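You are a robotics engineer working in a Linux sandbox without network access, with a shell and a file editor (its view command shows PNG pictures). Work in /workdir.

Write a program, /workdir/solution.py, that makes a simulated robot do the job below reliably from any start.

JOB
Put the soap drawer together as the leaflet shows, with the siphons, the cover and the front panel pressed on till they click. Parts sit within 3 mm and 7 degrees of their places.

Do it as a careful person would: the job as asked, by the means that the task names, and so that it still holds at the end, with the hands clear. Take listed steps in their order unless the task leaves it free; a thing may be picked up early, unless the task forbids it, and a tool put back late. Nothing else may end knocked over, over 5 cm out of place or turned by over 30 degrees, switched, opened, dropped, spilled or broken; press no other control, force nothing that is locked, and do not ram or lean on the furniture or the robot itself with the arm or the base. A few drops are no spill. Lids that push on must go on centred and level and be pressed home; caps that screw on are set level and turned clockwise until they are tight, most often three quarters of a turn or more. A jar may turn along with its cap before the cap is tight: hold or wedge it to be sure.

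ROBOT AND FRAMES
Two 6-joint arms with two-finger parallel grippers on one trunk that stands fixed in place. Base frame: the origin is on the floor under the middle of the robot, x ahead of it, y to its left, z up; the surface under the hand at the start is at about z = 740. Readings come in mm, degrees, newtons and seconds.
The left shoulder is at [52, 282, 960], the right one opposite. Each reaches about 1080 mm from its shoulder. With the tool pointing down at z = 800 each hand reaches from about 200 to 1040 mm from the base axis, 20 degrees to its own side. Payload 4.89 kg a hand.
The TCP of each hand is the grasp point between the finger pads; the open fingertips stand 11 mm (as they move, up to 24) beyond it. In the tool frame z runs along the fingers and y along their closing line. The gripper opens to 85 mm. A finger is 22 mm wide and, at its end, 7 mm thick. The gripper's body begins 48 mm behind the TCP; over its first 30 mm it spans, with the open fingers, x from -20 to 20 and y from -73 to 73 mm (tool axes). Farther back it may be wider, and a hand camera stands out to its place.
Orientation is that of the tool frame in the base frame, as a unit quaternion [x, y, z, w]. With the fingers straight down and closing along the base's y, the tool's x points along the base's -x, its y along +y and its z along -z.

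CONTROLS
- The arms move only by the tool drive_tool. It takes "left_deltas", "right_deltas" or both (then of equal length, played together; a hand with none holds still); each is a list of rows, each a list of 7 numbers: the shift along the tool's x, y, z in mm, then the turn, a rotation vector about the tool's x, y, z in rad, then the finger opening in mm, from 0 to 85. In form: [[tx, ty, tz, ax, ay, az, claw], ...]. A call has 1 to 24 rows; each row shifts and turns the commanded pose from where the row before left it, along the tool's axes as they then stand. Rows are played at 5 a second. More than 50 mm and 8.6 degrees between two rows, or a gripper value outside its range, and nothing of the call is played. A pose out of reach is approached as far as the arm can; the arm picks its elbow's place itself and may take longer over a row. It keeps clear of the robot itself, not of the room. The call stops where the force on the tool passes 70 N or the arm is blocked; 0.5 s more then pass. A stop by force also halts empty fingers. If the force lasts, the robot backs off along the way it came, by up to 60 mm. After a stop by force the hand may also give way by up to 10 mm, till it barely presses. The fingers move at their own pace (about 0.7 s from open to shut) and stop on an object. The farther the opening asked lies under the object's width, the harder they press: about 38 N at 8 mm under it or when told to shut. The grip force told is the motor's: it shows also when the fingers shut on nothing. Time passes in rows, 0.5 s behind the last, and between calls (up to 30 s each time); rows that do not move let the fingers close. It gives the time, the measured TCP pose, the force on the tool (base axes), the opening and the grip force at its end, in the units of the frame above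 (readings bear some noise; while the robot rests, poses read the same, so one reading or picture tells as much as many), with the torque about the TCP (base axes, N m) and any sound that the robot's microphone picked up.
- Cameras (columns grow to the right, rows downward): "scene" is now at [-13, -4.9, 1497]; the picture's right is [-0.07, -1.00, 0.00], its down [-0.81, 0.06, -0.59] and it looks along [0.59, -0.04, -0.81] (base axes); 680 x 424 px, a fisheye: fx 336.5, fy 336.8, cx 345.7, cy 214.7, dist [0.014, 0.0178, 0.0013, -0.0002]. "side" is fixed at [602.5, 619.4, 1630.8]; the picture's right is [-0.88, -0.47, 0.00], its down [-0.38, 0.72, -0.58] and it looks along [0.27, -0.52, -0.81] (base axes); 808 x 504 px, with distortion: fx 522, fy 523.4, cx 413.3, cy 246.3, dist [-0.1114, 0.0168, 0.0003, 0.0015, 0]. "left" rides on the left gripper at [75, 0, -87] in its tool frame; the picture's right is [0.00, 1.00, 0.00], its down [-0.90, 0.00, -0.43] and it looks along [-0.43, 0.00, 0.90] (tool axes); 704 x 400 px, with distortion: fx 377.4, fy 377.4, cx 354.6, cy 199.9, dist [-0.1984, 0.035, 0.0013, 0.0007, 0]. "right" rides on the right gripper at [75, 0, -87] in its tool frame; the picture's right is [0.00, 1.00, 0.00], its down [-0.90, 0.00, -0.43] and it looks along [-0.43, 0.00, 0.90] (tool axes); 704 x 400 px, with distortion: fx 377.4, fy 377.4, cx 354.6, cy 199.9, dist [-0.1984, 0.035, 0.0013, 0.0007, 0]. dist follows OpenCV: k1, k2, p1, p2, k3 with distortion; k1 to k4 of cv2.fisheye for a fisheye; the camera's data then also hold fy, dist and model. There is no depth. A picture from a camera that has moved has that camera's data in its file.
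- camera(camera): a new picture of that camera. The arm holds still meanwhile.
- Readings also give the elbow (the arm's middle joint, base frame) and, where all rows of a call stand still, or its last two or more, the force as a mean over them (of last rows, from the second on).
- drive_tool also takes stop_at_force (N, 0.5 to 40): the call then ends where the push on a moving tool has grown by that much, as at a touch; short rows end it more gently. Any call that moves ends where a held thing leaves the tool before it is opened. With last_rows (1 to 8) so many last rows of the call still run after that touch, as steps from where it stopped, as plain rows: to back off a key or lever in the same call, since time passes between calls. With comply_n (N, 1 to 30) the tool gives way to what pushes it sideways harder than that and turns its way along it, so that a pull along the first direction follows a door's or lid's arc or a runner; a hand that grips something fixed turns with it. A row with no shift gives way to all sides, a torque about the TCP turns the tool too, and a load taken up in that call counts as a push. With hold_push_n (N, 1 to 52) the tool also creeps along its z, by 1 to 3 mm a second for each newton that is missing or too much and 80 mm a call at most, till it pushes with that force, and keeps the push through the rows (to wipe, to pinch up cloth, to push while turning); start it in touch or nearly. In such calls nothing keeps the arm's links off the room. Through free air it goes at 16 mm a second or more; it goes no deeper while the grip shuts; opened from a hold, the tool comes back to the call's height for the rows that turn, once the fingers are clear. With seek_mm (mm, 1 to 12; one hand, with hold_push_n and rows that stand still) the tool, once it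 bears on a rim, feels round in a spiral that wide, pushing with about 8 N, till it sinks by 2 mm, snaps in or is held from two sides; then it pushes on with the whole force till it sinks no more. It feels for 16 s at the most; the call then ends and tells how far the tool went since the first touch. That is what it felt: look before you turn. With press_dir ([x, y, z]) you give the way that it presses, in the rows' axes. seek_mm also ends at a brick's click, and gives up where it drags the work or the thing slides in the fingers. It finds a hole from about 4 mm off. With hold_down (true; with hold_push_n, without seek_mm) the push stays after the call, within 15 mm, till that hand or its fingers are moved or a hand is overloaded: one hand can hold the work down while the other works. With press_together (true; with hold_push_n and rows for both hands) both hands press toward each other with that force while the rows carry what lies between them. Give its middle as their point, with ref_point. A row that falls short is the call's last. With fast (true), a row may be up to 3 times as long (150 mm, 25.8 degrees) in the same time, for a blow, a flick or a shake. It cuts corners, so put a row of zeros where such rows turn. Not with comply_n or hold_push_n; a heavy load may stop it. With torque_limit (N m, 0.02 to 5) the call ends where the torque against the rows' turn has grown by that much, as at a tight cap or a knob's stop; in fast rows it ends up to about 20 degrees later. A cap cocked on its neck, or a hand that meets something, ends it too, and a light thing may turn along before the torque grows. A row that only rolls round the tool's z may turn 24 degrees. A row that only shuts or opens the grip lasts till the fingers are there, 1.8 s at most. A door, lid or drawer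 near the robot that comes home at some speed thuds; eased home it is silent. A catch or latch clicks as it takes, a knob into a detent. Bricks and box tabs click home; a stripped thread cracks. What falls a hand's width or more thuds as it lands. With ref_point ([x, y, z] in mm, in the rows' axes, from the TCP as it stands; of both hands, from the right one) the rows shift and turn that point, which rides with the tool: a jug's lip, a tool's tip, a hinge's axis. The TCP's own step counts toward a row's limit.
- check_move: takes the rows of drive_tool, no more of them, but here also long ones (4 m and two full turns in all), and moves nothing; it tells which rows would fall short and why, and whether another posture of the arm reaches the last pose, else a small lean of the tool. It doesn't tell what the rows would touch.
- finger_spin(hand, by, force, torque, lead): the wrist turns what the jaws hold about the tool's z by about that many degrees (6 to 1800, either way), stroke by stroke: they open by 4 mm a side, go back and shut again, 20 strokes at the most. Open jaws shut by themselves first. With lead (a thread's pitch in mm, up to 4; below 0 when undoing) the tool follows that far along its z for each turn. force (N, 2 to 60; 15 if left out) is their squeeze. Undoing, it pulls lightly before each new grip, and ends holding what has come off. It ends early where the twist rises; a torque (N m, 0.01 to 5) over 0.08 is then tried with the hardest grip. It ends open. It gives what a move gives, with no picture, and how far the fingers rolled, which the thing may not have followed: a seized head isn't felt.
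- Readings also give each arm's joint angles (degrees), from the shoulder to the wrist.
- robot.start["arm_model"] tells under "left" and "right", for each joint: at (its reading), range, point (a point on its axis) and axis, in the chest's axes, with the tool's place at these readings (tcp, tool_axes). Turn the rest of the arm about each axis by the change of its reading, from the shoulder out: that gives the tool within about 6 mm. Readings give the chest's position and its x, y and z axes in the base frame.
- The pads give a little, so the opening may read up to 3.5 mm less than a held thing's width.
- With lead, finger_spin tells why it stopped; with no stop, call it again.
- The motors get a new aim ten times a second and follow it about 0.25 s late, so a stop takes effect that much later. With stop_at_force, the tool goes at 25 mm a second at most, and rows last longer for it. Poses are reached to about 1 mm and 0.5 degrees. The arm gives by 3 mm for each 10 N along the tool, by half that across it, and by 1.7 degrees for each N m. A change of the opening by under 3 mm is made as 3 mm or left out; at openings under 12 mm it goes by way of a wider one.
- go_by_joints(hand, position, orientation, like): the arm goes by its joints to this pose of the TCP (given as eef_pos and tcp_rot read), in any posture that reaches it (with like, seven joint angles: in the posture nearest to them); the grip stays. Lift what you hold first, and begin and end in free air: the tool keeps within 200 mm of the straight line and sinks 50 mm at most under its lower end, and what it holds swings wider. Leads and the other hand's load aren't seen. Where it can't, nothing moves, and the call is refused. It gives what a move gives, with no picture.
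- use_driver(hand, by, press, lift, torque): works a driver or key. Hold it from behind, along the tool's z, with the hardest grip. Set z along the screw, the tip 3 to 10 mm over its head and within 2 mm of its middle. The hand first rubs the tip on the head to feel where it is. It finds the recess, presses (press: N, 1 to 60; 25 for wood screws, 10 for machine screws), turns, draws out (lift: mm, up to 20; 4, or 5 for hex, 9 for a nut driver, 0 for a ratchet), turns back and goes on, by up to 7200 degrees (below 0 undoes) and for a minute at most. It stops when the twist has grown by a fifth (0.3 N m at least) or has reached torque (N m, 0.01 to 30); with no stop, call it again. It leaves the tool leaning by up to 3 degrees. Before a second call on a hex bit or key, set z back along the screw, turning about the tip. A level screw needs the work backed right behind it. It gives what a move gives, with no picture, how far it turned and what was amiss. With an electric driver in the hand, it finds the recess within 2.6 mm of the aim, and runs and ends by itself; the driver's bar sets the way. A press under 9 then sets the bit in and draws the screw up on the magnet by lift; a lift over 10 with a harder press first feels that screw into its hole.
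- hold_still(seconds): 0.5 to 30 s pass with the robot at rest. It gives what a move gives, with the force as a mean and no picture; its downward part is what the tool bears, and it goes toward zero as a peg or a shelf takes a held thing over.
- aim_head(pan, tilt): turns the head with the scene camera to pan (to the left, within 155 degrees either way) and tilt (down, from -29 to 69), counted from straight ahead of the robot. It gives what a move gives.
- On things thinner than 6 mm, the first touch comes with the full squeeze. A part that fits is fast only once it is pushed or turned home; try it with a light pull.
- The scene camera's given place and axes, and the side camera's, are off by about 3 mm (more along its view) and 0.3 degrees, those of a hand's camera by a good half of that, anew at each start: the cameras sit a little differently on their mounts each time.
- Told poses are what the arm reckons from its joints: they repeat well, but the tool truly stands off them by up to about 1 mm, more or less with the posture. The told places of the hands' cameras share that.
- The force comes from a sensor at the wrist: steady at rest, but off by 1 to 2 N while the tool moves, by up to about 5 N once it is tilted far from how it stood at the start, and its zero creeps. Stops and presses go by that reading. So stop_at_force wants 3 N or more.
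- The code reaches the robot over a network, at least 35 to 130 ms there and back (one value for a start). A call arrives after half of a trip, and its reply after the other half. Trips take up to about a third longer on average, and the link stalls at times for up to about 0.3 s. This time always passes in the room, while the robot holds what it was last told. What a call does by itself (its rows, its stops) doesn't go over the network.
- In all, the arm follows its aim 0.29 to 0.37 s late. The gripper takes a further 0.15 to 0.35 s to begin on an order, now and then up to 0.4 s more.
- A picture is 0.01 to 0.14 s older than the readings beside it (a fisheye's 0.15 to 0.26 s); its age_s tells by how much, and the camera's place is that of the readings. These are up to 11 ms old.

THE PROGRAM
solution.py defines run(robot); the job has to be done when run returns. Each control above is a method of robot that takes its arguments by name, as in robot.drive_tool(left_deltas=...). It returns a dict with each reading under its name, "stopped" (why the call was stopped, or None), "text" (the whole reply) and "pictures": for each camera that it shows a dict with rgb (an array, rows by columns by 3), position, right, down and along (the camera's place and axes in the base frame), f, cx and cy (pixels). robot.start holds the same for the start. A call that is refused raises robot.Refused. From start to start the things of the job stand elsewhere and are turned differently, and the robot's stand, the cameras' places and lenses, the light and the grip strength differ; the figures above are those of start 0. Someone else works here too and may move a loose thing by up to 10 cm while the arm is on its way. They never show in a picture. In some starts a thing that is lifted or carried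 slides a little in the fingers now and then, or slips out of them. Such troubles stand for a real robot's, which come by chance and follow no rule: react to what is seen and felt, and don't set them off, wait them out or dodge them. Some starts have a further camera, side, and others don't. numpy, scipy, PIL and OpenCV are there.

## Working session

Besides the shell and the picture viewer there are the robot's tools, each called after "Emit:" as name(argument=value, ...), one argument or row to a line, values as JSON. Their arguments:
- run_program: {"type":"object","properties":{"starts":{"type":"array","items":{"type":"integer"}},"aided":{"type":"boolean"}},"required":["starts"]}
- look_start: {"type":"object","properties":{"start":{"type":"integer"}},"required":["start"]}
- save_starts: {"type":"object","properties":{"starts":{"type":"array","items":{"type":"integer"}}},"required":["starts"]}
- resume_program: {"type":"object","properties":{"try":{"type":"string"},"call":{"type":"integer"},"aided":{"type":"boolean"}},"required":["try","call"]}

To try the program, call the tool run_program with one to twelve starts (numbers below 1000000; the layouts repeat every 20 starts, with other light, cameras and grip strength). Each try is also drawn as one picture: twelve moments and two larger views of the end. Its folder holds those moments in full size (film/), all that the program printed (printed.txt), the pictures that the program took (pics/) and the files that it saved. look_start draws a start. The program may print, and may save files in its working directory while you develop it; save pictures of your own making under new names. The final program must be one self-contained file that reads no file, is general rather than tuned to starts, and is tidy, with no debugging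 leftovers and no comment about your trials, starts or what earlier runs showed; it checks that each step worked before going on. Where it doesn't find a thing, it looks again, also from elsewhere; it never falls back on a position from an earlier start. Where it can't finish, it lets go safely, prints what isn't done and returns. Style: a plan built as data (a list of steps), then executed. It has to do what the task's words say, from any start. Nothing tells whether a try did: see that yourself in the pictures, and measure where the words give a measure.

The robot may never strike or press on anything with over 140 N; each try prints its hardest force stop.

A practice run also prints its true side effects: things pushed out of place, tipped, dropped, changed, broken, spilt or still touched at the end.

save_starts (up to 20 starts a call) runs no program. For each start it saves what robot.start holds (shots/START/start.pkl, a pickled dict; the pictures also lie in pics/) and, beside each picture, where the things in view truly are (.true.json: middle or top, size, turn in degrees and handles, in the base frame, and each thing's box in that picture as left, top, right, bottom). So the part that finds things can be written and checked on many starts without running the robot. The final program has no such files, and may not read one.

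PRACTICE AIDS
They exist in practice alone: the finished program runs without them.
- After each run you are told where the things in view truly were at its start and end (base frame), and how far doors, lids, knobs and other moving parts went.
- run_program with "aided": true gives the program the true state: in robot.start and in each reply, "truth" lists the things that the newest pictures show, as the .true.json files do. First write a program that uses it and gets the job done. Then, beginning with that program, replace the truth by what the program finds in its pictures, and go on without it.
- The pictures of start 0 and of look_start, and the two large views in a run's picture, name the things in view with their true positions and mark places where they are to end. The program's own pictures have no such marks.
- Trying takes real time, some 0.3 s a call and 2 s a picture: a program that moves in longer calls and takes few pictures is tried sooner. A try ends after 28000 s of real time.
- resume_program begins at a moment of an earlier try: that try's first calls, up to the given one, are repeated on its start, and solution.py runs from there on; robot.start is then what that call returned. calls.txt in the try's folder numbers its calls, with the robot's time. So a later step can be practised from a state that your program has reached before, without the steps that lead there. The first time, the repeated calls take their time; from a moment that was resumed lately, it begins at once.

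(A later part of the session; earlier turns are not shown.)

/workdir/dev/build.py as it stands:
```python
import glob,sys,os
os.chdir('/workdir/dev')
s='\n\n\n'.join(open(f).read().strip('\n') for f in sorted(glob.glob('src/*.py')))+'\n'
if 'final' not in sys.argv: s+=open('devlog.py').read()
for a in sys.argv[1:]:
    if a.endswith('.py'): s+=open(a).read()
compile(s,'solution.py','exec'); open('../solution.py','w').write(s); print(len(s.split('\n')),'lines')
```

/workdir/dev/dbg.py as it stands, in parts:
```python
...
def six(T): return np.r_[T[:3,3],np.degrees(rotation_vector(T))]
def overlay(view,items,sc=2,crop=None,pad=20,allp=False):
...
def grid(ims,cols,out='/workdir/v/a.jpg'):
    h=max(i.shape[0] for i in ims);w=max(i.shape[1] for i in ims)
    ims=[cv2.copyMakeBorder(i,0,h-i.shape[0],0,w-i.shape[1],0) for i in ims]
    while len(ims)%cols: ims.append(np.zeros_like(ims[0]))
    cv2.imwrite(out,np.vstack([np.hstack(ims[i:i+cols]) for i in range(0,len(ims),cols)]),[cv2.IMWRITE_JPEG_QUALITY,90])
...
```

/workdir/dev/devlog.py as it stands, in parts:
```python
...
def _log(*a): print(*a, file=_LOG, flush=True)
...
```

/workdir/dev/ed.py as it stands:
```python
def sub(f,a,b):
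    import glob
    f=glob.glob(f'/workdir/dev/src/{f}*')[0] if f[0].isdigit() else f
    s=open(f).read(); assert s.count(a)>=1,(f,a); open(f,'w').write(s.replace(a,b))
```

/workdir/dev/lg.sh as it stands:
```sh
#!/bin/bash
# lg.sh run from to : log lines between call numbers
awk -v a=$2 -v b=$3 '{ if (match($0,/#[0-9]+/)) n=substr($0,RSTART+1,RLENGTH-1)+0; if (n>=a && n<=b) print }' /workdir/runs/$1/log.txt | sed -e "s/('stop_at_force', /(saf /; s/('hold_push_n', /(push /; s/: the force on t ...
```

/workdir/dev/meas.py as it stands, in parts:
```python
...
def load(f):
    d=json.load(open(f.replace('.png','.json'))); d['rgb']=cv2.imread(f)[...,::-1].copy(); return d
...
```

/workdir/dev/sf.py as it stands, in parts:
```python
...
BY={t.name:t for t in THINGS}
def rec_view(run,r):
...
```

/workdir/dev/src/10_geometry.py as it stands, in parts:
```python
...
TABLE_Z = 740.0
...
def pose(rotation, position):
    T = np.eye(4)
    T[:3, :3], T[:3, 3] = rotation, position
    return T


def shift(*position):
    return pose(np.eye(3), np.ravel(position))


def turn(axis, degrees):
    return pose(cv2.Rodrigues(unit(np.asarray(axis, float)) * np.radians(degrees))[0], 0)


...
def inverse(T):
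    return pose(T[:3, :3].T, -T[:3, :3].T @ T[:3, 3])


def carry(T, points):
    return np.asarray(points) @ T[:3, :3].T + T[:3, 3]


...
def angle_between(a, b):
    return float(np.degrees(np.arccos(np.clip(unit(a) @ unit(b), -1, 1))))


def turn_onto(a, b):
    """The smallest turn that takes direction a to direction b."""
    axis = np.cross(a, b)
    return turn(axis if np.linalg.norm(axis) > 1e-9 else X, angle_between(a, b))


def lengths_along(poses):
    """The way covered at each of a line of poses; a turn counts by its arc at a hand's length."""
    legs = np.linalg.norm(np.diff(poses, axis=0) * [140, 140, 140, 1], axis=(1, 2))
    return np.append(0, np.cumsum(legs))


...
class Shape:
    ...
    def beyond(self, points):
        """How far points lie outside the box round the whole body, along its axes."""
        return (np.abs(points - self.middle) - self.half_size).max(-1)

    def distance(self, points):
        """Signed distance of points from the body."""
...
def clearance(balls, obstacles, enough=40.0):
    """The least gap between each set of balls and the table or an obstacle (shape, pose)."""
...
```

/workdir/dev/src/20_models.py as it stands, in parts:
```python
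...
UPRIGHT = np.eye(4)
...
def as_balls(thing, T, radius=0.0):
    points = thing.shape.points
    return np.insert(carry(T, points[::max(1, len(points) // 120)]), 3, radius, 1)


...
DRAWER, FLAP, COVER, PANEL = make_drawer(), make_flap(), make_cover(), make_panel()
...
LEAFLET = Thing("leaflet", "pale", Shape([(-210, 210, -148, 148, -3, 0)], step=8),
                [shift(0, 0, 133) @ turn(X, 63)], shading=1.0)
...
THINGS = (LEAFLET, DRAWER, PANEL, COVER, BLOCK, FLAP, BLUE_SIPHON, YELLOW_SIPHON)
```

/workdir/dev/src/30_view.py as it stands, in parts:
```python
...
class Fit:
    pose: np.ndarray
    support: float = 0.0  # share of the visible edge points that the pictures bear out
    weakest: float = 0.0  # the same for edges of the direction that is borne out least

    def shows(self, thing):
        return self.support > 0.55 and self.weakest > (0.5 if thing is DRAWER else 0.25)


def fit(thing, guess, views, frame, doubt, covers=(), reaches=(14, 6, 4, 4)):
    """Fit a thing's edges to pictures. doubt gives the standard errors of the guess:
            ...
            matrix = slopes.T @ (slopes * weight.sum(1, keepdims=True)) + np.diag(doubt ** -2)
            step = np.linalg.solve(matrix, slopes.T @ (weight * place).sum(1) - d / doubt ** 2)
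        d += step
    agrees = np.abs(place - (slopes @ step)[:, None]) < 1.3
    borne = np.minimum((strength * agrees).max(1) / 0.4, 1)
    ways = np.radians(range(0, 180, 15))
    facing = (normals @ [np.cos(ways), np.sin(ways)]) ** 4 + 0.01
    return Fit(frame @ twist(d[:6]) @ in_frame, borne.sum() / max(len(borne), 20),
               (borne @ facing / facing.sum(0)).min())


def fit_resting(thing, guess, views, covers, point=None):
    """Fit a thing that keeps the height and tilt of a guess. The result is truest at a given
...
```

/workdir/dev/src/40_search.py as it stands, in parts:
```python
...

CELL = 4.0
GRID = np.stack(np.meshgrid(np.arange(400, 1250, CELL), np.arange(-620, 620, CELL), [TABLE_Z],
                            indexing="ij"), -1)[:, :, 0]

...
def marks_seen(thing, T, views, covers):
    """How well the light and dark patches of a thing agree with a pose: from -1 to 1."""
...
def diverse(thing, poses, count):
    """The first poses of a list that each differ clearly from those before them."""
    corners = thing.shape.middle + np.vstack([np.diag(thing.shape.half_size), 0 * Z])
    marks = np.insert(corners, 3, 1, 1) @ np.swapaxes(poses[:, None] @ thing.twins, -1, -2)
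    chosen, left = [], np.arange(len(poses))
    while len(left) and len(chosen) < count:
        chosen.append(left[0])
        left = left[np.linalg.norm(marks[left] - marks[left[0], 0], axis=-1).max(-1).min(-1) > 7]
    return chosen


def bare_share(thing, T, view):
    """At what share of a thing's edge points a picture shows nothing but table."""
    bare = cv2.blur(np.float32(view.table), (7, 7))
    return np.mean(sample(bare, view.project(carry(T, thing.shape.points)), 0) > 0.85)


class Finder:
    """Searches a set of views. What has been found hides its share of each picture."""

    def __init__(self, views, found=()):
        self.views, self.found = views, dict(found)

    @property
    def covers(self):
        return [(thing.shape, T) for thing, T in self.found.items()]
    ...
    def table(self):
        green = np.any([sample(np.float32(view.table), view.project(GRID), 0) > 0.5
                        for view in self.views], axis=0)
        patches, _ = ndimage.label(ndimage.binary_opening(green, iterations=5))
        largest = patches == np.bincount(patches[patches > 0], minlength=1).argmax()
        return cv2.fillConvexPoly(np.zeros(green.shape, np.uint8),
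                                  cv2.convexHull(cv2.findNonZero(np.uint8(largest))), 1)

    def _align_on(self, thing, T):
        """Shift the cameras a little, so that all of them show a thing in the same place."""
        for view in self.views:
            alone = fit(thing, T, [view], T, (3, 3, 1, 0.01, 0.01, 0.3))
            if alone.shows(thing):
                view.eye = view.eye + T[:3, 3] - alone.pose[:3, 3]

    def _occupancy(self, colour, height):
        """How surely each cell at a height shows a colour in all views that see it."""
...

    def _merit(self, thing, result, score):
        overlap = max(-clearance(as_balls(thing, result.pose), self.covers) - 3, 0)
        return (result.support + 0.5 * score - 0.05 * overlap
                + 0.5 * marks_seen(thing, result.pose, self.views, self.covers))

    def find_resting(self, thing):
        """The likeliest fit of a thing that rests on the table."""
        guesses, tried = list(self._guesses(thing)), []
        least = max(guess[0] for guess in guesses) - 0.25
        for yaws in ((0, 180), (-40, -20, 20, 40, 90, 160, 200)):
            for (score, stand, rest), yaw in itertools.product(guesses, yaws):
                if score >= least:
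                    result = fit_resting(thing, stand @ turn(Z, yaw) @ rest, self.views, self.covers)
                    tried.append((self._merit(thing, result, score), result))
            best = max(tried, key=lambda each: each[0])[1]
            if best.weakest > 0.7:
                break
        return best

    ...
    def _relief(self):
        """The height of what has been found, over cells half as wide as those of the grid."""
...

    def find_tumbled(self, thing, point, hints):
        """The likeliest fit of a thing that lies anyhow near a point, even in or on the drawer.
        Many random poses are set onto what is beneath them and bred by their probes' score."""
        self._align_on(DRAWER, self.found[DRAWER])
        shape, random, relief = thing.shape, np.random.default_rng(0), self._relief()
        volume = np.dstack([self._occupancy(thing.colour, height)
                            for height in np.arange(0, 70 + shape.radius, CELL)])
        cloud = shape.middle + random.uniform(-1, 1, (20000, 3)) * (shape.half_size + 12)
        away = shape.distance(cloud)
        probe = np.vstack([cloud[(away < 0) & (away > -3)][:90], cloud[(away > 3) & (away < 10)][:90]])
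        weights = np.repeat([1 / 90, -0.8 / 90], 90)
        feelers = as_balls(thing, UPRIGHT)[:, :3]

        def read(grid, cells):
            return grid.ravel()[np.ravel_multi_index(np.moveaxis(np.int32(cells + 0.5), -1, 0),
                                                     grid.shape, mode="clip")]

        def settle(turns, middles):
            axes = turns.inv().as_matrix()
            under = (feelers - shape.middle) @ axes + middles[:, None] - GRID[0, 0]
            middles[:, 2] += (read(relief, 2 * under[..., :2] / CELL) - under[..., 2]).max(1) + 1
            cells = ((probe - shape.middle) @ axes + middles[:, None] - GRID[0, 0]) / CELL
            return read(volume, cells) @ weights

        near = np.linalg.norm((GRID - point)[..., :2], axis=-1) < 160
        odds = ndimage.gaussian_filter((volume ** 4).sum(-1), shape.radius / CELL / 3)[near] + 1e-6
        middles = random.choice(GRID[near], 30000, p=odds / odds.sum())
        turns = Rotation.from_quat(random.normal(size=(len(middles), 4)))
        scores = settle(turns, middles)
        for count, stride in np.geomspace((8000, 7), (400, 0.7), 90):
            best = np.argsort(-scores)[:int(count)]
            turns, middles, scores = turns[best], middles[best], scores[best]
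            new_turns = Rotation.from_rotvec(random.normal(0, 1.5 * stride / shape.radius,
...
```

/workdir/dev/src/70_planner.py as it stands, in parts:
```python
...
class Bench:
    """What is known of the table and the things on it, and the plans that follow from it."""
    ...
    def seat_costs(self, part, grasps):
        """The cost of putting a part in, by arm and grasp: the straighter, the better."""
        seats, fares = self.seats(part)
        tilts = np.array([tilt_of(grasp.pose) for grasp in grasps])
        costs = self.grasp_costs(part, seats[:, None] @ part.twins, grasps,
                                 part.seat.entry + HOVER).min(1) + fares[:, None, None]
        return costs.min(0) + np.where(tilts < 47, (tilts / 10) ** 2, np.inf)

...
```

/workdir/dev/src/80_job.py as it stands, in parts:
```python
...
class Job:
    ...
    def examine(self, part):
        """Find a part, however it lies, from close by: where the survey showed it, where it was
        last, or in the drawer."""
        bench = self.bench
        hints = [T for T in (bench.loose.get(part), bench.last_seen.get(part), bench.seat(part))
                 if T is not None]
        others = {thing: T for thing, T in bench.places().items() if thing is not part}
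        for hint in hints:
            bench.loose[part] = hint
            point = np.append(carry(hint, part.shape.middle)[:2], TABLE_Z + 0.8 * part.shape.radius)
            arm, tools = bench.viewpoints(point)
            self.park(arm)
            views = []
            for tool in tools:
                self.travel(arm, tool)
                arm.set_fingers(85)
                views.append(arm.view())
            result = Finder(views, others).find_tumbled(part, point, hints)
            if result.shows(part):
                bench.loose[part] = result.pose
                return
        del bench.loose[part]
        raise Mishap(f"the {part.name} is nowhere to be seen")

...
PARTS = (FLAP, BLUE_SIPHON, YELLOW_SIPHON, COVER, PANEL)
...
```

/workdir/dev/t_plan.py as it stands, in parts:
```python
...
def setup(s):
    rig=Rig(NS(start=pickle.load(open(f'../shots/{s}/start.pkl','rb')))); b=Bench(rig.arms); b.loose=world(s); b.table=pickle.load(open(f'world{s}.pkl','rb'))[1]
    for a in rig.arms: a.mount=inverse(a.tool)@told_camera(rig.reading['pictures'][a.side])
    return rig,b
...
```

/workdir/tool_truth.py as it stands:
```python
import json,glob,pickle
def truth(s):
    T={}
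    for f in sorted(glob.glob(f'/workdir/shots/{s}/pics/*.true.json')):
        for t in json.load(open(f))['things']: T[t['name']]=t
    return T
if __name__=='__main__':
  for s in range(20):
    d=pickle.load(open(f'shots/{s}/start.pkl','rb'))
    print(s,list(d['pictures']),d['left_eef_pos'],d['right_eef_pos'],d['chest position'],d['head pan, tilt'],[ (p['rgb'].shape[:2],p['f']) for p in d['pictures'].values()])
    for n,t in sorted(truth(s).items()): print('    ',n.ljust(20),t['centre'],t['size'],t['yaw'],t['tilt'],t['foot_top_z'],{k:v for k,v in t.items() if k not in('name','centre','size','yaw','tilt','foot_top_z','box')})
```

```bash
cd /workdir/dev; export OMP_NUM_THREADS=1 OPENBLAS_NUM_THREADS=1; cat > /tmp/q.py <<'E'
import sys; __name__='x'; exec(open('t_plan.py').read())
for s in range(20):
    rig,b=setup(s); o=[]
    for p in PARTS:
        b.loose.pop(p); o.append(b.seat_costs(p,p.grasps).min())
    print(s,np.round(o,1),end=' | ' if s%2==0 else '\n')
rig,b=setup(8); print(six(inverse(b.loose[DRAWER])@b.loose[LEAFLET]), six(b.loose[LEAFLET]))
E
python3 /tmp/q.py; grep "find#14 leaflet" ../runs/017_start108/log.txt; bash lg.sh 017_start100 41 47 140; python3 t_tumb.py ../runs/017_start105
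```

```text
0 [0.2 1.8 1.8 0.1 1.2] | 1 [0.2 1.8 1.8 0.1 1.2]
2 [0.2 1.8 1.8 0.1 1.2] | 3 [0.2 1.8 1.8 0.1 1.2]
4 [0.2 1.8 1.8 0.1 1.3] | 5 [0.2 1.8 1.8 0.1 1.3]
6 [0.2 1.8 1.8 0.1 1.2] | 7 [0.2 1.8 1.8 0.1 1.2]
8 [0.2 1.8 2.2 0.2 8.1] | 9 [0.2 1.8 1.8 0.1 1.2]
10 [0.2 1.9 1.8 0.1 1.2] | 11 [0.2 1.8 1.8 0.1 1.2]
12 [0.2 1.8 1.8 0.1 1.2] | 13 [0.2 1.8 1.8 0.1 1.2]
14 [0.2 1.8 1.8 0.1 1.6] | 15 [0.2 1.8 1.8 0.1 1.4]
16 [0.2 1.8 1.8 0.1 1.2] | 17 [0.2 2.  2.9 0.8 1.3]
18 [0.2 1.8 1.8 0.1 1.2] | 19 [0.2 1.8 1.8 0.1 1.2]
[319.38  37.54 134.58  44.13 -56.29 -91.75] [1102.09   17.07  874.58   47.04  -52.07  -84.84]
  find#14 leaflet u0.93/0.82 [1103.5    5.2  872.3] tilt 63
 fit#41 blue siphon u0.99/0.96 d [-1.5 -2.4 -0.3 0.1 0.5 -0.5] at [801.7 320.7 754.5]
 #42 t94.4 l rows2 [840.6, 315.6, 814.1] F [0.3, 0.4, 0.4] gap 26.0 off 0.8 
 #43 t97.1 l rows10 (saf 6.0) [828.2, 317.5, 774.0] F [0.8, 0.1, 0.1] gap 26.0 off 0.3 
 fit#44 blue siphon u0.97/0.95 d [0.1 0.1 1.4 0.1 1.4 0.2] at [801.8 320.8 756.2]
 #45 t98.9 l rows2 [828.1, 317.5, 774.0] F [0.3, 0.0, 0.2] gap 14.0 off 0.3 
 #46 t100.4 l rows4 (saf 12.0) [828.1, 317.6, 786.2] F [-0.1, -0.5, -0.6] gap 14.0 off 0.2 
 fit#47 blue siphon u0.96/0.94 d [ 0.1 -0.1 -0.4 0. 2.4 -0. ] at [801.9 320.4 768.2]
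 fit#47 blue siphon u0.97/0.96 d [ 0.2 -0.1 -1.5 0. 1.3 -0. ] at [801.8 320.4 768.9]
MISHAP#47 the blue siphon does not sit in the fingers so that it can be placed
05 0 blue u0.60/0.50 e0 t79/0 k0 m0.96 2nd0.03 hits3/5 6s
05 1 cove u0.59/0.42 e0 t0/0 k3 m0.78 2nd0.59 hits12/15 14s
05 2 cove u0.85/0.84 e0 t5/0 k5 m1.11 2nd0.84 hits10/15 14s
```

View /workdir/v/t05.jpg

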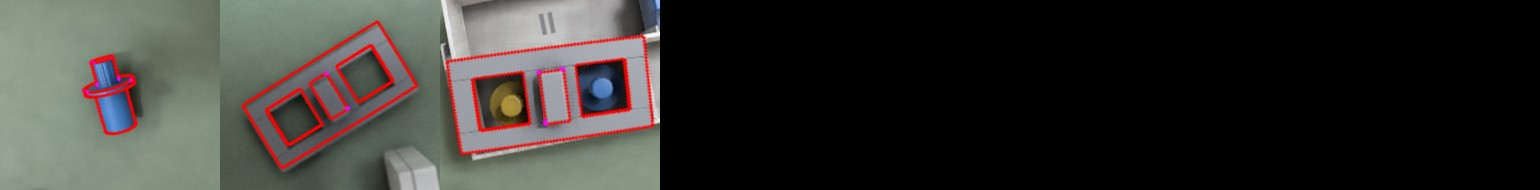

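```bash
cd /workdir/dev; export OMP_NUM_THREADS=1 OPENBLAS_NUM_THREADS=1; cat > sx.py <<'E'
# sx.py run n : all views of an examination with the tumbled fit, and the alignment shifts
import sys,time; A=sys.argv[1:]; sys.argv=sys.argv[:1]
__name__='x'; exec(open('sf.py').read())
ims=[]
for a in A:
    run,n=a.split(':'); e=pickle.load(open(f'../runs/{run}/ex.pkl','rb'))[int(n)]
    th=BY[e['thing']]; V=[rec_view(run,r) for r in e['views']]; E=[v.eye.copy() for v in V]; fd=Finder(V,{BY[k]:T for k,T in e['found'].items()})
    q=fd.find_tumbled(th,e['point'],e['hints']); print(a,'%.2f/%.2f'%(q.support,q.weakest),carry(q.pose,th.shape.middle).round(1),'tilt %.0f'%angle_between(q.pose[:3,2],Z),*[(v.eye-x).round(1) for v,x in zip(V,E)])
    pickle.dump((e['thing'],q.pose,e['found']),open(f'/tmp/tum_{run}_{n}.pkl','wb'))
    ims+=[overlay(v,[(th.shape,q.pose)],1,crop=(220,190)) for v in V]+[np.zeros((190,220,3),np.uint8)]*(7-len(V))
grid(ims,7)
E
python3 sx.py 017_start105:0 017_start105:1 017_start107:0
```

```text
017_start105:0 0.60/0.50 [573.3 408.3 759.4] tilt 79 [ 1.4  1.7 -3.5] [ 2.8 -5.   0.2] [0. 0. 0.] [ 0.1  3.  -1.9] [0. 0. 0.] [0. 0. 0.] [0. 0. 0.]
017_start105:1 0.59/0.42 [ 638.4 -206.5  751.4] tilt 0 [ 1.4 -4.3  0.2] [ 1.1 -1.6 -1.3] [0. 0. 0.] [-0.6 -5.   0.3] [ 0.6 -2.2  0. ] [-3.7 -4.5  1.1] [0. 0. 0.]
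017_start107:0 0.80/0.75 [ 750.2 -299.8  750.4] tilt 1 [ 3.5 -2.8  2.2] [ 1.8 -2.   0.7] [ 1.8 -1.   1.2] [ 1.8 -1.4  1.4] [ 1.5 -1.3  0.8] [0. 0. 0.] [ 1.5 -0.8  0.5]
```

```bash
cd /workdir/dev; export OMP_NUM_THREADS=1 OPENBLAS_NUM_THREADS=1; python3 - <<'E'
from ed import sub
sub('40','''        self._align_on(DRAWER, self.found[DRAWER])
        shape, random''','''        drawer = fit_resting(DRAWER, self.found[DRAWER], self.views, ())
        if drawer.shows(DRAWER):
            self.found[DRAWER] = drawer.pose
        if ALIGN and DRAWER.shape.beyond(carry(inverse(drawer.pose), point)) < 40: self._align_on(DRAWER, self.found[DRAWER])
        shape, random''')
sub('40','CELL = 4.0\n','CELL = 4.0\nALIGN = int(__import__("os").environ.get("AL", 0))\n')
E
AL=0 timeout 570 python3 t_tumb.py ../runs/01[45]_* ../runs/017_start10[57] > /tmp/a0.txt 2>&1 &
AL=1 timeout 570 python3 t_tumb.py ../runs/01[45]_* ../runs/017_start10[57] > /tmp/a1.txt 2>&1; wait; paste <(cut -d' ' -f1-6,8-10 /tmp/a0.txt) <(cut -d' ' -f4-6,8-10 /tmp/a1.txt)
```

```text
22 0 flap u0.63/0.58 e3 t59/59 m0.80 2nd0.50 hits3/14	u0.75/0.72 e1 t59/59 m0.95 2nd0.58 hits3/14
22 1 yell u0.78/0.75 e3 t76/76 m1.11 2nd0.14 hits2/4	u0.92/0.90 e1 t75/76 m1.29 2nd0.12 hits1/3
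22 2 cove u0.51/0.47 e88 t1/168 m0.50 2nd0.46 hits1/14	u0.81/0.80 e8 t12/168 m0.89 2nd0.50 hits1/14
21 0 flap u0.64/0.51 e3 t66/65 m0.80 2nd0.54 hits4/14	u0.80/0.78 e1 t65/65 m0.98 2nd0.60 hits2/14
21 1 yell u0.81/0.73 e3 t0/0 m1.14 2nd0.80 hits3/14	u0.78/0.76 e2 t1/0 m1.12 2nd0.69 hits5/14
21 2 cove u0.77/0.70 e3 t178/180 m0.94 2nd0.92 hits9/14	u0.84/0.83 e2 t178/180 m1.04 2nd0.98 hits8/14
23 0 flap u0.86/0.81 e1 t1/0 m1.09 2nd0.52 hits2/14	u0.87/0.80 e1 t1/0 m1.12 2nd0.51 hits4/14
23 1 yell u0.78/0.76 e3 t1/0 m1.07 2nd0.75 hits1/14	u0.87/0.83 e1 t1/0 m1.22 2nd0.71 hits6/14
23 2 cove u0.77/0.73 e2 t0/0 m0.96 2nd0.74 hits5/14	u0.77/0.75 e1 t0/0 m0.96 2nd0.75 hits5/14
24 0 flap u0.71/0.58 e3 t57/57 m0.94 2nd0.58 hits3/14	u0.82/0.79 e0 t57/57 m1.03 2nd0.59 hits4/14
24 1 yell u0.82/0.78 e4 t9/10 m1.03 2nd0.54 hits3/14	u0.95/0.93 e3 t9/10 m1.15 2nd0.60 hits2/14
24 2 cove u0.81/0.78 e2 t3/3 m0.93 2nd0.70 hits6/14	u0.88/0.86 e1 t3/3 m1.02 2nd0.73 hits8/14
25 0 flap u0.42/0.37 e4 t89/59 m0.61 2nd0.41 hits2/14	u0.74/0.72 e2 t58/59 m1.07 2nd0.76 hits3/14
25 1 yell u0.75/0.64 e3 t1/0 m1.05 2nd0.77 hits1/14	u0.85/0.80 e1 t0/0 m1.14 2nd0.82 hits5/14
25 2 cove u0.74/0.72 e2 t0/0 m1.03 2nd0.78 hits10/14	u0.83/0.81 e1 t0/0 m1.13 2nd0.82 hits8/14
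26 0 flap u0.75/0.71 e3 t1/0 m0.95 2nd0.42 hits1/14	u0.82/0.80 e0 t2/0 m1.05 2nd0.43 hits3/14
26 1 yell u0.82/0.78 e3 t1/0 m1.02 2nd0.74 hits1/14	u0.93/0.91 e1 t0/0 m1.21 2nd0.73 hits4/14
26 2 cove u0.76/0.73 e2 t0/0 m1.07 2nd0.77 hits8/14	u0.75/0.66 e0 t0/0 m1.06 2nd0.77 hits10/14
27 0 flap u0.67/0.64 e3 t59/59 m1.01 2nd0.61 hits4/14	u0.73/0.69 e1 t59/59 m1.07 2nd0.69 hits5/14
27 1 yell u0.92/0.87 e2 t16/17 m1.19 2nd0.60 hits8/14	u0.94/0.91 e1 t16/17 m1.26 2nd0.76 hits9/14
27 2 cove u0.59/0.55 e3 t134/145 m0.63 2nd0.51 hits1/14	u0.56/0.53 e68 t0/145 m0.57 2nd0.44 hits1/14
29 0 flap u0.74/0.65 e1 t1/0 m0.92 2nd0.56 hits6/14	u0.74/0.65 e1 t1/0 m0.92 2nd0.56 hits6/14
29 1 yell u0.91/0.87 e3 t120/119 m1.34 2nd0.13 hits2/4	u0.96/0.93 e1 t120/119 m1.39 2nd0.14 hits1/3
29 2 cove u0.82/0.76 e2 t12/12 m1.09 2nd0.87 hits8/14	u0.84/0.82 e1 t12/12 m1.14 2nd0.86 hits8/14
31 0 flap u0.67/0.57 e3 t1/0 m0.85 2nd0.38 hits1/14	u0.77/0.74 e0 t0/0 m0.94 2nd0.42 hits1/14
05 0 blue u0.91/0.84 e0 t78/0 m1.35 2nd0.04 hits3/5	u0.91/0.84 e0 t78/0 m1.35 2nd0.04 hits3/5
05 1 cove u0.95/0.93 e0 t0/0 m1.16 2nd0.68 hits12/15	u0.95/0.93 e0 t0/0 m1.16 2nd0.68 hits12/15
05 2 cove u0.78/0.72 e0 t5/0 m1.08 2nd0.78 hits13/15	u0.85/0.84 e0 t5/0 m1.16 2nd0.84 hits10/15
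07 0 cove u0.93/0.92 e0 t0/0 m1.24 2nd0.60 hits10/15	u0.93/0.92 e0 t0/0 m1.24 2nd0.60 hits10/15
```

```bash
cd /workdir/dev; export OMP_NUM_THREADS=1 OPENBLAS_NUM_THREADS=1; python3 - <<'E'
from ed import sub
sub('40','ALIGN = int(__import__("os").environ.get("AL", 0))\n','')
s=open('src/40_search.py').read()
i=s.index('    def find_tumbled')
s=s[:i]+'''    def find_tumbled(self, thing, point, hints):
        """The likeliest fit of a thing that lies anyhow near a point, even in or on the drawer."""
        drawer = fit_resting(DRAWER, self.found[DRAWER], self.views, ())
        if drawer.shows(DRAWER) and DRAWER.shape.beyond(carry(inverse(drawer.pose), point)) < 40:
            self.found[DRAWER] = drawer.pose
            self._align_on(DRAWER, drawer.pose)
        shape, tried = thing.shape, []
        tumbler = Tumbler(thing, self._relief(), np.dstack(
            [self._occupancy(thing.colour, z) for z in np.arange(0, 70 + shape.radius, CELL)]))

        def best_with(guesses):
            for guess in guesses:
                result = Fit(guess)
                for _ in range(2):
                    middle = shift(carry(result.pose, shape.middle))
                    result = fit(thing, result.pose, self.views, middle,
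                                 np.repeat([3, 200 / shape.radius], 3), self.covers)
                tried.append((self._merit(thing, result, tumbler.score(result.pose)), result))
            return max(tried, key=lambda each: each[0])[1]

        self.tried = tried
        best, pivot = best_with([*hints, *tumbler.likely_poses(point)]), shape.points.mean(0)
        return best_with([best.pose @ shift(pivot) @ turn(axis, 180) @ shift(-pivot)
                          for axis in (X, Y, Z)])
'''
i=s.index('class Finder:')
s=s[:i]+'''class Tumbler:
    """Breeds random poses of a thing, each set onto a relief, by how well they fill a volume
    of cells that show its colour."""

    def __init__(self, thing, relief, volume):
        self.thing, self.relief, self.volume = thing, relief, volume
        self.random = np.random.default_rng(0)
        shape = thing.shape
        cloud = shape.middle + self.random.uniform(-1, 1, (20000, 3)) * (shape.half_size + 12)
        away = shape.distance(cloud)
        self.probes = np.vstack([cloud[(away < 0) & (away > -3)][:90],
                                 cloud[(away > 3) & (away < 10)][:90]])
        self.weights = np.repeat([1 / 90, -0.8 / 90], 90)

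    @staticmethod
    def _cells(poses, points):
        return (points @ np.swapaxes(poses[..., :3, :3], -1, -2) + poses[..., None, :3, 3]
                - GRID[0, 0]) / CELL

    @staticmethod
    def _read(grid, cells):
        index = np.moveaxis(np.int32(cells + 0.5), -1, 0)
        return grid.ravel()[np.ravel_multi_index(index, grid.shape, mode="clip")]

    def score(self, poses):
        return self._read(self.volume, self._cells(poses, self.probes)) @ self.weights

    def _settled(self, turns, middles):
        poses = np.tile(UPRIGHT, (len(turns), 1, 1))
        poses[:, :3, :3], poses[:, :3, 3] = turns, middles - turns @ self.thing.shape.middle
        cells = self._cells(poses, as_balls(self.thing, UPRIGHT)[:, :3])
        sunk = self._read(self.relief, 2 * cells[..., :2]) - CELL * cells[..., 2]
        poses[:, 2, 3] += sunk.max(1) + 1
        return poses

    def likely_poses(self, point):
        shape, random = self.thing.shape, self.random
        near = np.linalg.norm((GRID - point)[..., :2], axis=-1) < 160
        odds = ndimage.gaussian_filter((self.volume ** 4).sum(-1), shape.radius / CELL / 3) + 1e-6
        middles = random.choice(GRID[near], 30000, p=odds[near] / odds[near].sum())
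        turns = Rotation.from_quat(random.normal(size=(len(middles), 4)))
        poses = self._settled(turns.as_matrix(), middles)
        scores = self.score(poses)
        for count, stride in np.geomspace((8000, 7), (400, 0.7), 90):
            best = np.argsort(-scores)[:int(count)]
            poses, scores = poses[best], scores[best]
            middles = random.normal(poses[:, :3] @ np.append(shape.middle, 1), stride)
            turns = Rotation.from_rotvec(random.normal(0 * middles, 1.5 * stride / shape.radius))
            others = self._settled(turns.as_matrix() @ poses[:, :3, :3], middles)
            other_scores = self.score(others)
            better = other_scores > scores
            poses[better], scores[better] = others[better], other_scores[better]
        return diverse(self.thing, poses[np.argsort(-scores)], 12)


'''+s[i:]
s=s.replace('''        chosen.append(left[0])
''','''        chosen.append(poses[left[0]])
''')
open('src/40_search.py','w').write(s)
E
timeout 570 python3 t_tumb.py ../runs/014_* ../runs/015_start2[1-4] > /tmp/a0.txt 2>&1 &
timeout 570 python3 t_tumb.py ../runs/015_start2[5-9] ../runs/015_start31 > /tmp/a1.txt 2>&1; wait; cat /tmp/a0.txt /tmp/a1.txt | awk '/cove/ || !/ e[0-3] /'; cat /tmp/a0.txt /tmp/a1.txt | wc -l; python3 sx.py 015_start27:2 014_start22:2 | cut -c1-70
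```

```text
22 2 cove u0.84/0.83 e1 t168/168 k12 m0.90 2nd0.89 hits2/17 17s
21 2 cove u0.84/0.83 e2 t178/180 k3 m1.04 2nd0.98 hits10/17 18s
23 2 cove u0.77/0.75 e1 t0/0 k3 m0.96 2nd0.75 hits5/17 19s
24 2 cove u0.88/0.86 e1 t3/3 k2 m1.02 2nd0.75 hits8/17 17s
25 2 cove u0.83/0.81 e1 t0/0 k0 m1.13 2nd0.82 hits7/17 17s
26 2 cove u0.75/0.66 e0 t0/0 k9 m1.06 2nd0.77 hits9/17 16s
27 2 cove u0.65/0.63 e8 t37/145 k13 m0.71 2nd0.66 hits2/17 14s
29 2 cove u0.84/0.82 e1 t12/12 k5 m1.14 2nd0.86 hits9/17 16s
25
015_start27:2 0.65/0.63 [668.8  -2.8 768.5] tilt 37 [ 0.2  0.1 -1.8] [
014_start22:2 0.84/0.83 [ 943.5 -150.1  752.8] tilt 168 [ 0.2  1.3 -1.
```

View /workdir/v/a.jpg

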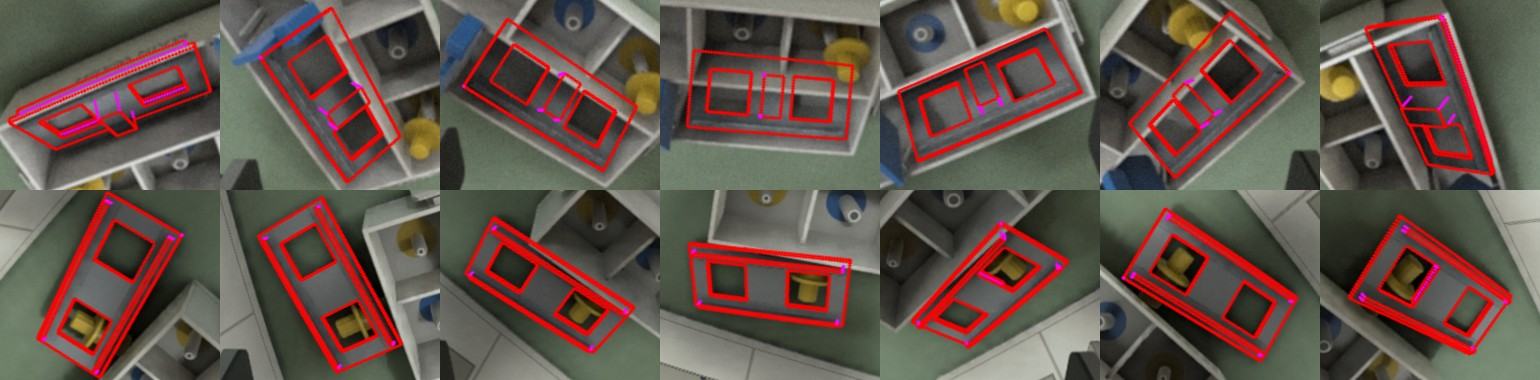

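```bash
cd /workdir/dev; export OMP_NUM_THREADS=1 OPENBLAS_NUM_THREADS=1; python3 - <<'E'
from ed import sub
s=open('src/40_search.py').read()
i=s.index('        shape, tried = thing.shape, []')
s=s[:i]+'''        shape = thing.shape
        tumbler = Tumbler(thing, self._relief(), np.dstack(
            [self._occupancy(thing.colour, z) for z in np.arange(0, 70 + shape.radius, CELL)]))

        def tried(guess):
            result = Fit(guess)
            for _ in range(2):
                middle = shift(carry(result.pose, shape.middle))
                result = fit(thing, result.pose, self.views, middle,
                             np.repeat([3, 200 / shape.radius], 3), self.covers)
            return self._rated(thing, result, tumbler.score(result.pose))

        best = max(map(tried, [*hints, *tumbler.likely_poses(point)]), key=lambda each: each.merit)
        pivot = shift(shape.points.mean(0))
        flipped = [tried(best.pose @ pivot @ turn(axis, 180) @ inverse(pivot)) for axis in (X, Y, Z)]
        return max([best, *flipped], key=lambda each: (each.merit - 0.5) * each.points)
'''
open('src/40_search.py','w').write(s)
sub('40','''    def _merit(self, thing, result, score):
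        overlap = max(-clearance(as_balls(thing, result.pose), self.covers) - 3, 0)
        return (result.support + 0.5 * score - 0.05 * overlap
                + 0.5 * marks_seen(thing, result.pose, self.views, self.covers))
''','''    def _rated(self, thing, result, score):
        overlap = max(-clearance(as_balls(thing, result.pose), self.covers) - 3, 0)
        marks = marks_seen(thing, result.pose, self.views, self.covers)
        return replace(result, merit=result.support + 0.5 * (score + marks) - 0.05 * overlap)
''')
sub('40','''                    tried.append((self._merit(thing, result, score), result))
            best = max(tried, key=lambda each: each[0])[1]
''','''                    tried.append(self._rated(thing, result, score))
            best = max(tried, key=lambda each: each.merit)
''')
sub('30','''    weakest: float = 0.0  # the same for edges of the direction that is borne out least
''','''    weakest: float = 0.0  # the same for edges of the direction that is borne out least
    points: int = 1       # how many edge points are visible
    merit: float = 0.0    # the support together with all other signs
''')
sub('30','''(borne @ facing / facing.sum(0)).min())''','''(borne @ facing / facing.sum(0)).min(), len(borne))''')
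s=open('t_tumb.py').read()
s=s.replace("ims=[]\n","ims=[]; TRIED=[]; _r=Finder._rated\ndef _r2(*a): TRIED.append(_r(*a)); return TRIED[-1]\nFinder._rated=_r2\n",1)
i=s.index("        q=fd.find_tumbled"); j=s.index("        pickle.dump")
s=s[:i]+'''        TRIED.clear(); q=fd.find_tumbled(th,e['point'],e['hints']); m=carry(q.pose,th.shape.middle); tr=e['truth'] or dict(centre=m,tilt=-1)
        other=[t for t in TRIED if len(diverse(th,np.array([q.pose,t.pose]),2))==2]
        print(run[-2:],n,th.name[:4],f"u{q.support:.2f}/{q.weakest:.2f} e{np.linalg.norm(m-tr['centre']):.0f} t{angle_between(q.pose[:3,2],Z):.0f}/{tr['tilt']} m{q.merit:.2f} 2nd{max([t.merit for t in other],default=0):.2f} ev{(q.merit-.5)*q.points:.0f}/{max([(t.merit-.5)*t.points for t in other],default=0):.0f} hits{len(TRIED)-len(other)}",flush=True)
'''+s[j:]
open('t_tumb.py','w').write(s)
E
timeout 570 python3 t_tumb.py ../runs/014_* ../runs/015_start2[1-4] ../runs/017_start105 > /tmp/a0.txt 2>&1 &
timeout 570 python3 t_tumb.py ../runs/015_start2[5-9] ../runs/015_start31 ../runs/017_start1{07,10} > /tmp/a1.txt 2>&1; wait; cat /tmp/a0.txt /tmp/a1.txt | awk '/cove/ || !/ e[0-3] /'; cat /tmp/a0.txt /tmp/a1.txt | grep -v cove | cut -d' ' -f9 | xargs
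```

```text
22 2 cove u0.84/0.83 e1 t168/168 m0.90 2nd0.89 ev1701/1204 hits2
21 2 cove u0.84/0.83 e2 t178/180 m1.04 2nd0.98 ev2441/1613 hits10
23 2 cove u0.77/0.75 e1 t0/0 m0.96 2nd0.75 ev1523/1138 hits5
24 2 cove u0.88/0.86 e1 t3/3 m1.02 2nd0.75 ev1826/1120 hits8
05 1 cove u0.95/0.93 e0 t0/-1 m1.16 2nd0.68 ev2220/856 hits14
05 2 cove u0.85/0.84 e0 t5/-1 m1.16 2nd0.84 ev2169/1509 hits12
25 2 cove u0.83/0.81 e1 t0/0 m1.13 2nd0.82 ev2094/1476 hits7
26 2 cove u0.75/0.66 e0 t0/0 m1.06 2nd0.77 ev1840/1200 hits9
27 2 cove u0.60/0.56 e3 t134/145 m0.66 2nd0.71 ev533/501 hits2
29 2 cove u0.84/0.82 e1 t12/12 m1.14 2nd0.86 ev2098/1652 hits9
07 0 cove u0.93/0.92 e0 t0/-1 m1.24 2nd0.67 ev2466/767 hits11
10 0 cove u0.96/0.96 e0 t0/-1 m1.16 2nd0.70 ev2193/901 hits9
ev564/110 ev586/129 ev594/142 ev321/184 ev426/34 ev387/217 ev632/77 ev285/139 ev759/134 ev667/311 ev345/218 ev390/-62 ev358/184 ev691/218 ev327/144 ev419/73 ev615/-47 ev337/-98
```

```bash
cd /workdir/dev; export OMP_NUM_THREADS=1 OPENBLAS_NUM_THREADS=1; python3 - <<'E'
from ed import sub
sub('70','def effort(arm, tools, gap, lift, obstacles, margin=1.0):\n    """The cost of working at each tool pose: infinite out of reach, or where there is no room."""',
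'def effort(arm, tools, gap, lift, obstacles, margin=1.0, leeway=0.0):\n    """The cost of working at each tool pose: infinite out of reach, or where there is no room.\n    With leeway, a plan that is under way may go a little past the limits it was made with."""')
sub('70','steep = (tilt < 62) & (roll < 32)','steep = (tilt < 62 + 2 * leeway) & (roll < 32 + leeway)')
sub('70','usable = (slack > 0) &','usable = (slack > -leeway) &')
sub('70','np.where(room > margin,','np.where(room > margin - leeway,')
sub('70','margin=-2.5)','leeway=3.5)')
E
cat > e6.py <<'E'


# ---- forced troubles (development only) ----
_T = dict(rng=None, drops={}, p=0.6)
_tr0 = Job.travel
def _travel(s, arm, goal):
    if _T['rng'] is None: _T['rng'] = np.random.default_rng(int(s.rig.robot.start['pictures']['scene']['rgb'].sum()) + SEED)
    rng, L = _T['rng'], arm.load
    if not L or _T['drops'].get(L.thing, 0) >= 1 or lengths_along([arm.aim, goal])[-1] < 30 or rng.random() > (_T['p'] if goal[2, 3] > 815 else 0.25): return _tr0(s, arm, goal)
    _T['drops'][L.thing] = 1; share = rng.uniform(0.25, 1.0); call0 = s.rig.call
    def call(control, **k):
        rows = k[arm.side + '_deltas']
        for r in rows[max(0, int(share * (len(rows) - 1)) - 1):]: r[6] = min(85, L.gap + 14)
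        del s.rig.call; call0(control, **k); _log('FORCED DROP', L.thing.name, '%.2f' % share)
        return call0(control, **{arm.side + '_deltas': [[0.0] * 7] * 6})
    s.rig.call = call
    _tr0(s, arm, goal)
Job.travel = _travel
_dh0, _sc0 = Bench.drawer_handling, Bench.seat_costs
def _dh(s, parts):
    if _T.get('pulled') or not PULL: return _dh0(s, parts)
    _T['pulled'] = 1; here = s.loose[DRAWER]
    Bench.seat_costs = lambda b, p, g: _sc0(b, p, g) + (6 if b.loose[DRAWER] is here else _T['rng'].uniform(0, 2))
    try: return _dh0(s, parts)
    finally: Bench.seat_costs = _sc0
Bench.drawer_handling = _dh
SEED, PULL = 0, True
E
cat > sm.sh <<'E'
#!/bin/bash
for r in "$@"; do echo == $(basename $r); grep -E "MISHAP|HANDLING|TUMBLED|PUSHED|FORCED" $r/log.txt | grep -v "drawer None" | sed -E "s/, array.*/ st)/; s/ +/ /g; s/HANDLING/H/; s/'//g; s/, False//; s/ siphon//; s/front //; s/has slipped.*/slipped/; s/ true \[[^]]*\]/ true/; s/(left|right), /\1 /; s/, lean /\//; s/, cost /:/; s/, 12.0//; s/, 7.0/*/" | cut -c1-100 | tr '\n' '|' | sed 's/MISHAP/\n  M/g'; echo; done
E
python3 build.py e6.py
```

```text
1792 lines
```

Emit:
run_program(
  starts=[48],
  aided=true,
)

```text
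start 48: the program ran to its end; ended at 758 s after 359 calls; force stops 0; side effects: none; picture: runs/018_start48/film.png
truly, at the start (base frame, mm): soap drawer middle [795.0, -64.0, 767.0], turned 8.0 degrees; liquid flap middle [756.0, 81.0, 771.0], turned -124.0 degrees; softener siphon middle [801.0, 182.0, 763.0], turned -83.0 degrees; bleach siphon middle [839.0, 242.0, 754.0], turned -37.0 degrees; siphon cover middle [854.0, -310.0, 751.0], turned -111.0 degrees; drawer front panel middle [700.0, -282.0, 752.0], turned 42.0 degrees; slotted block middle [756.0, 81.0, 749.0], turned -124.0 degrees
truly, at the end (base frame, mm): soap drawer middle [778.0, -76.0, 767.0], turned 7.0 degrees; liquid flap middle [747.0, -107.0, 769.0], turned -173.0 degrees; softener siphon middle [790.0, -47.0, 770.0], turned -115.0 degrees; bleach siphon middle [848.0, -40.0, 770.0], turned -49.0 degrees; siphon cover middle [819.0, -43.0, 801.0], turned -173.0 degrees; drawer front panel middle [895.0, -61.0, 776.0], turned 8.0 degrees
press the blue siphon onto its post: the blue siphon has slipped out of the fingers
press the yellow siphon onto its post: the yellow siphon has slipped out of the fingers
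press the cover on over the siphons: the cover has slipped out of the fingers
press the front panel down its rail: the front panel has slipped out of the fingers
The soap drawer is put together.
```

```bash
cd /workdir/dev; bash sm.sh ../runs/018_start48; grep "HANDLING drawer" ../runs/018_start48/log.txt; bash lg.sh 018_start48 16 27 130
```

```text
== 018_start48
H drawer (right 2.5/0:0.2 st)|H flap (left 12/0:0.3)|PUSHED flap True|H blue (left 14/0:1.8)|FORCED DROP blue 0.47|
  M#62 the blue slipped| TUMBLED#93 blue u0.95/0.92 [838.4 64. 766. ] tilt 0 err 3 true 0|H blue (left 14/0:1.9)|H yellow (left 14/38:9.9 st)|FORCED DROP yellow 0.77|
  M#126 the yellow slipped| TUMBLED#155 yellow u0.86/0.81 [874.4 227.1 765.9] tilt 0 err 3 true 0|H yellow (left 14/8:3.1)|H cover (right 14/0:0.9)|FORCED DROP cover 0.37|
  M#190 the cover slipped| TUMBLED#221 cover u0.84/0.77 [ 847.8 -248.3 754.1] tilt 0 err 3 true 0|H cover (right 14/0:1.0)|H panel (right 72/90:19.5 st)|FORCED DROP panel 0.42|
  M#259 the panel slipped| TUMBLED#288 panel u0.96/0.93 [ 687.1 -303.5 753.7] tilt 90 err 2 true 90|H panel (right 72/90:19.7 st)|H panel (right 23.6/45:11.9 st)|H panel (right 23.6/8:3.4)|
HANDLING drawer ('right', 2.5, 12.0, 'lean 0', 'cost 0.2', array([772.1, -77.1, 740. ,   0. ,   0. ,   7.9]))
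 #16 t62.9 r rows21 [808.4, -61.9, 852.7] F [0.0, -1.0, -0.9] gap 14.5 off 0.7 
 fit#18 drawer u0.83/0.51 d [-2.3 0.2 2.2 -0. -0.4 0. ] at [795.4 -63.9 769.7]
 #19 t64.3 r rows2 [806.8, -62.2, 845.1] F [0.2, -0.3, 0.2] gap 14.5 off 0.8 
 #20 t67.0 r rows10 (saf 6.0) [806.6, -62.0, 802.3] F [0.4, -0.5, 0.0] gap 14.5 off 0.6 
 fit#21 drawer u0.94/0.80 d [-1.1 -0.2 2. -0.1 -0.2 0. ] at [795.2 -64. 769.5]
 #22 t68.9 r rows2 [806.7, -62.0, 802.2] F [0.3, -0.5, -0.3] gap 2.7 off 0.3 
 #23 t71.2 r rows8 (saf 18.0) [786.3, -74.8, 802.5] F [-0.3, -0.5, -0.6] gap 2.7 off 0.3 
 let_go drawer in drawer [-21.6 -9.5 0.1 0.1 -0.2 0. ]
 #24 t72.8 r rows2 [786.2, -74.8, 802.6] F [0.5, -0.7, -0.1] gap 14.7 off 0.2 
 #25 t74.7 r rows6 [785.8, -74.9, 852.1] F [0.8, 0.1, 0.1] gap 14.7 off 0.3 
 fit#26 drawer u0.86/0.59 d [-1.2 0.1 1.8 -0. -0.3 -0. ] at [774.8 -76.5 769.3]
HANDLING flap ('left', 12, 12.0, 'lean 0', 'cost 0.3', False)
 #27 t79.7 r rows20 [500.7, -398.9, 1111.2] F [1.2, 0.1, -0.7] gap 14.7 off 1.2 
```

```bash
cd /workdir/dev; export OMP_NUM_THREADS=1 OPENBLAS_NUM_THREADS=1; python3 - <<'E'
from ed import sub
sub('40','''def bare_share(''','''def levelled(thing, T):
    """A pose, made exact if it is nearly one in which the thing rests on the table."""
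    rests = (np.array(thing.rests)[:, None] @ thing.twins).reshape(-1, 4, 4)
    middle, ups = carry(T, thing.shape.middle), rests[:, 2, :3] @ T[:3, :3].T
    heights = TABLE_Z + rests[:, 2] @ np.append(thing.shape.middle, 1)
    off = np.hypot(heights - middle[2], 0.7 * thing.shape.radius * np.linalg.norm(ups - Z, axis=1))
    k = off.argmin()
    if off[k] > 4.5:
        return T
    return shift(*middle[:2], heights[k]) @ turn_onto(ups[k], Z) @ shift(-middle) @ T


def bare_share(''')
sub('80','''                bench.loose[part] = result.pose
                return
''','''                bench.loose[part] = levelled(part, result.pose)
                return
''')
sub('e6.py','SEED, PULL = 0, True','SEED, PULL = 0, False')
sub('e6.py','rng.uniform(0.25, 1.0)','rng.uniform(0.45, 1.0)')
sub('e6.py','p=0.6','p=0.75')
sub('sm.sh','s/, 7.0/*/','s/, 7.0/*/; s/FORCED DROP [a-z]+/DROP/; s/TUMBLED(#[0-9]+) [a-z]+/T\\1/; s/H [a-z]+ \\((.)[a-z]+ /(\\1/; s/ \\[[^]]*\\]//')
E
python3 build.py e6.py; cat > /tmp/q.py <<'E'
import sys; __name__='x'; exec(open('t_plan.py').read()); BY={t.name:t for t in THINGS}
for f in sorted(glob.glob('/tmp/tum_*')):
    n,T,W=pickle.load(open(f,'rb')); L=levelled(BY[n],T)
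    if L is not T: print(f[-12:],n,six(inverse(T)@L).round(1))
E
python3 /tmp/q.py
```

```text
1804 lines
tart22_1.pkl yellow siphon [ 0.7 -0.2 -0.1 -1.  -1.5 -6.7]
tart21_2.pkl cover [ 0.   0.4  0.   2.1 -0.1 -0. ]
tart23_0.pkl flap [ 0.2 -0.2  1.7 -0.4 -0.4 -0. ]
tart26_0.pkl flap [ 0.7 -0.1  2.  -0.2 -1.8  0. ]
tart29_0.pkl flap [ 0.4 -0.1 -1.1 -0.2 -0.9  0. ]
tart29_1.pkl yellow siphon [-0.8 -0.5  0.2 -0.5  1.6  2.1]
tart31_0.pkl flap [ 0.1  0.1  1.6  0.4 -0.1 -0. ]
art105_0.pkl blue siphon [-2.5 -2.5 -0.7 -0.3  0.4 -0.4]
art105_1.pkl cover [-0.  -0.  -1.6 -0.1  0.1 -0. ]
art107_0.pkl cover [-0.  -0.   0.4 -0.1  0.1 -0. ]
art110_0.pkl cover [ 0.  -0.1 -0.4 -0.3 -0.1  0. ]
```

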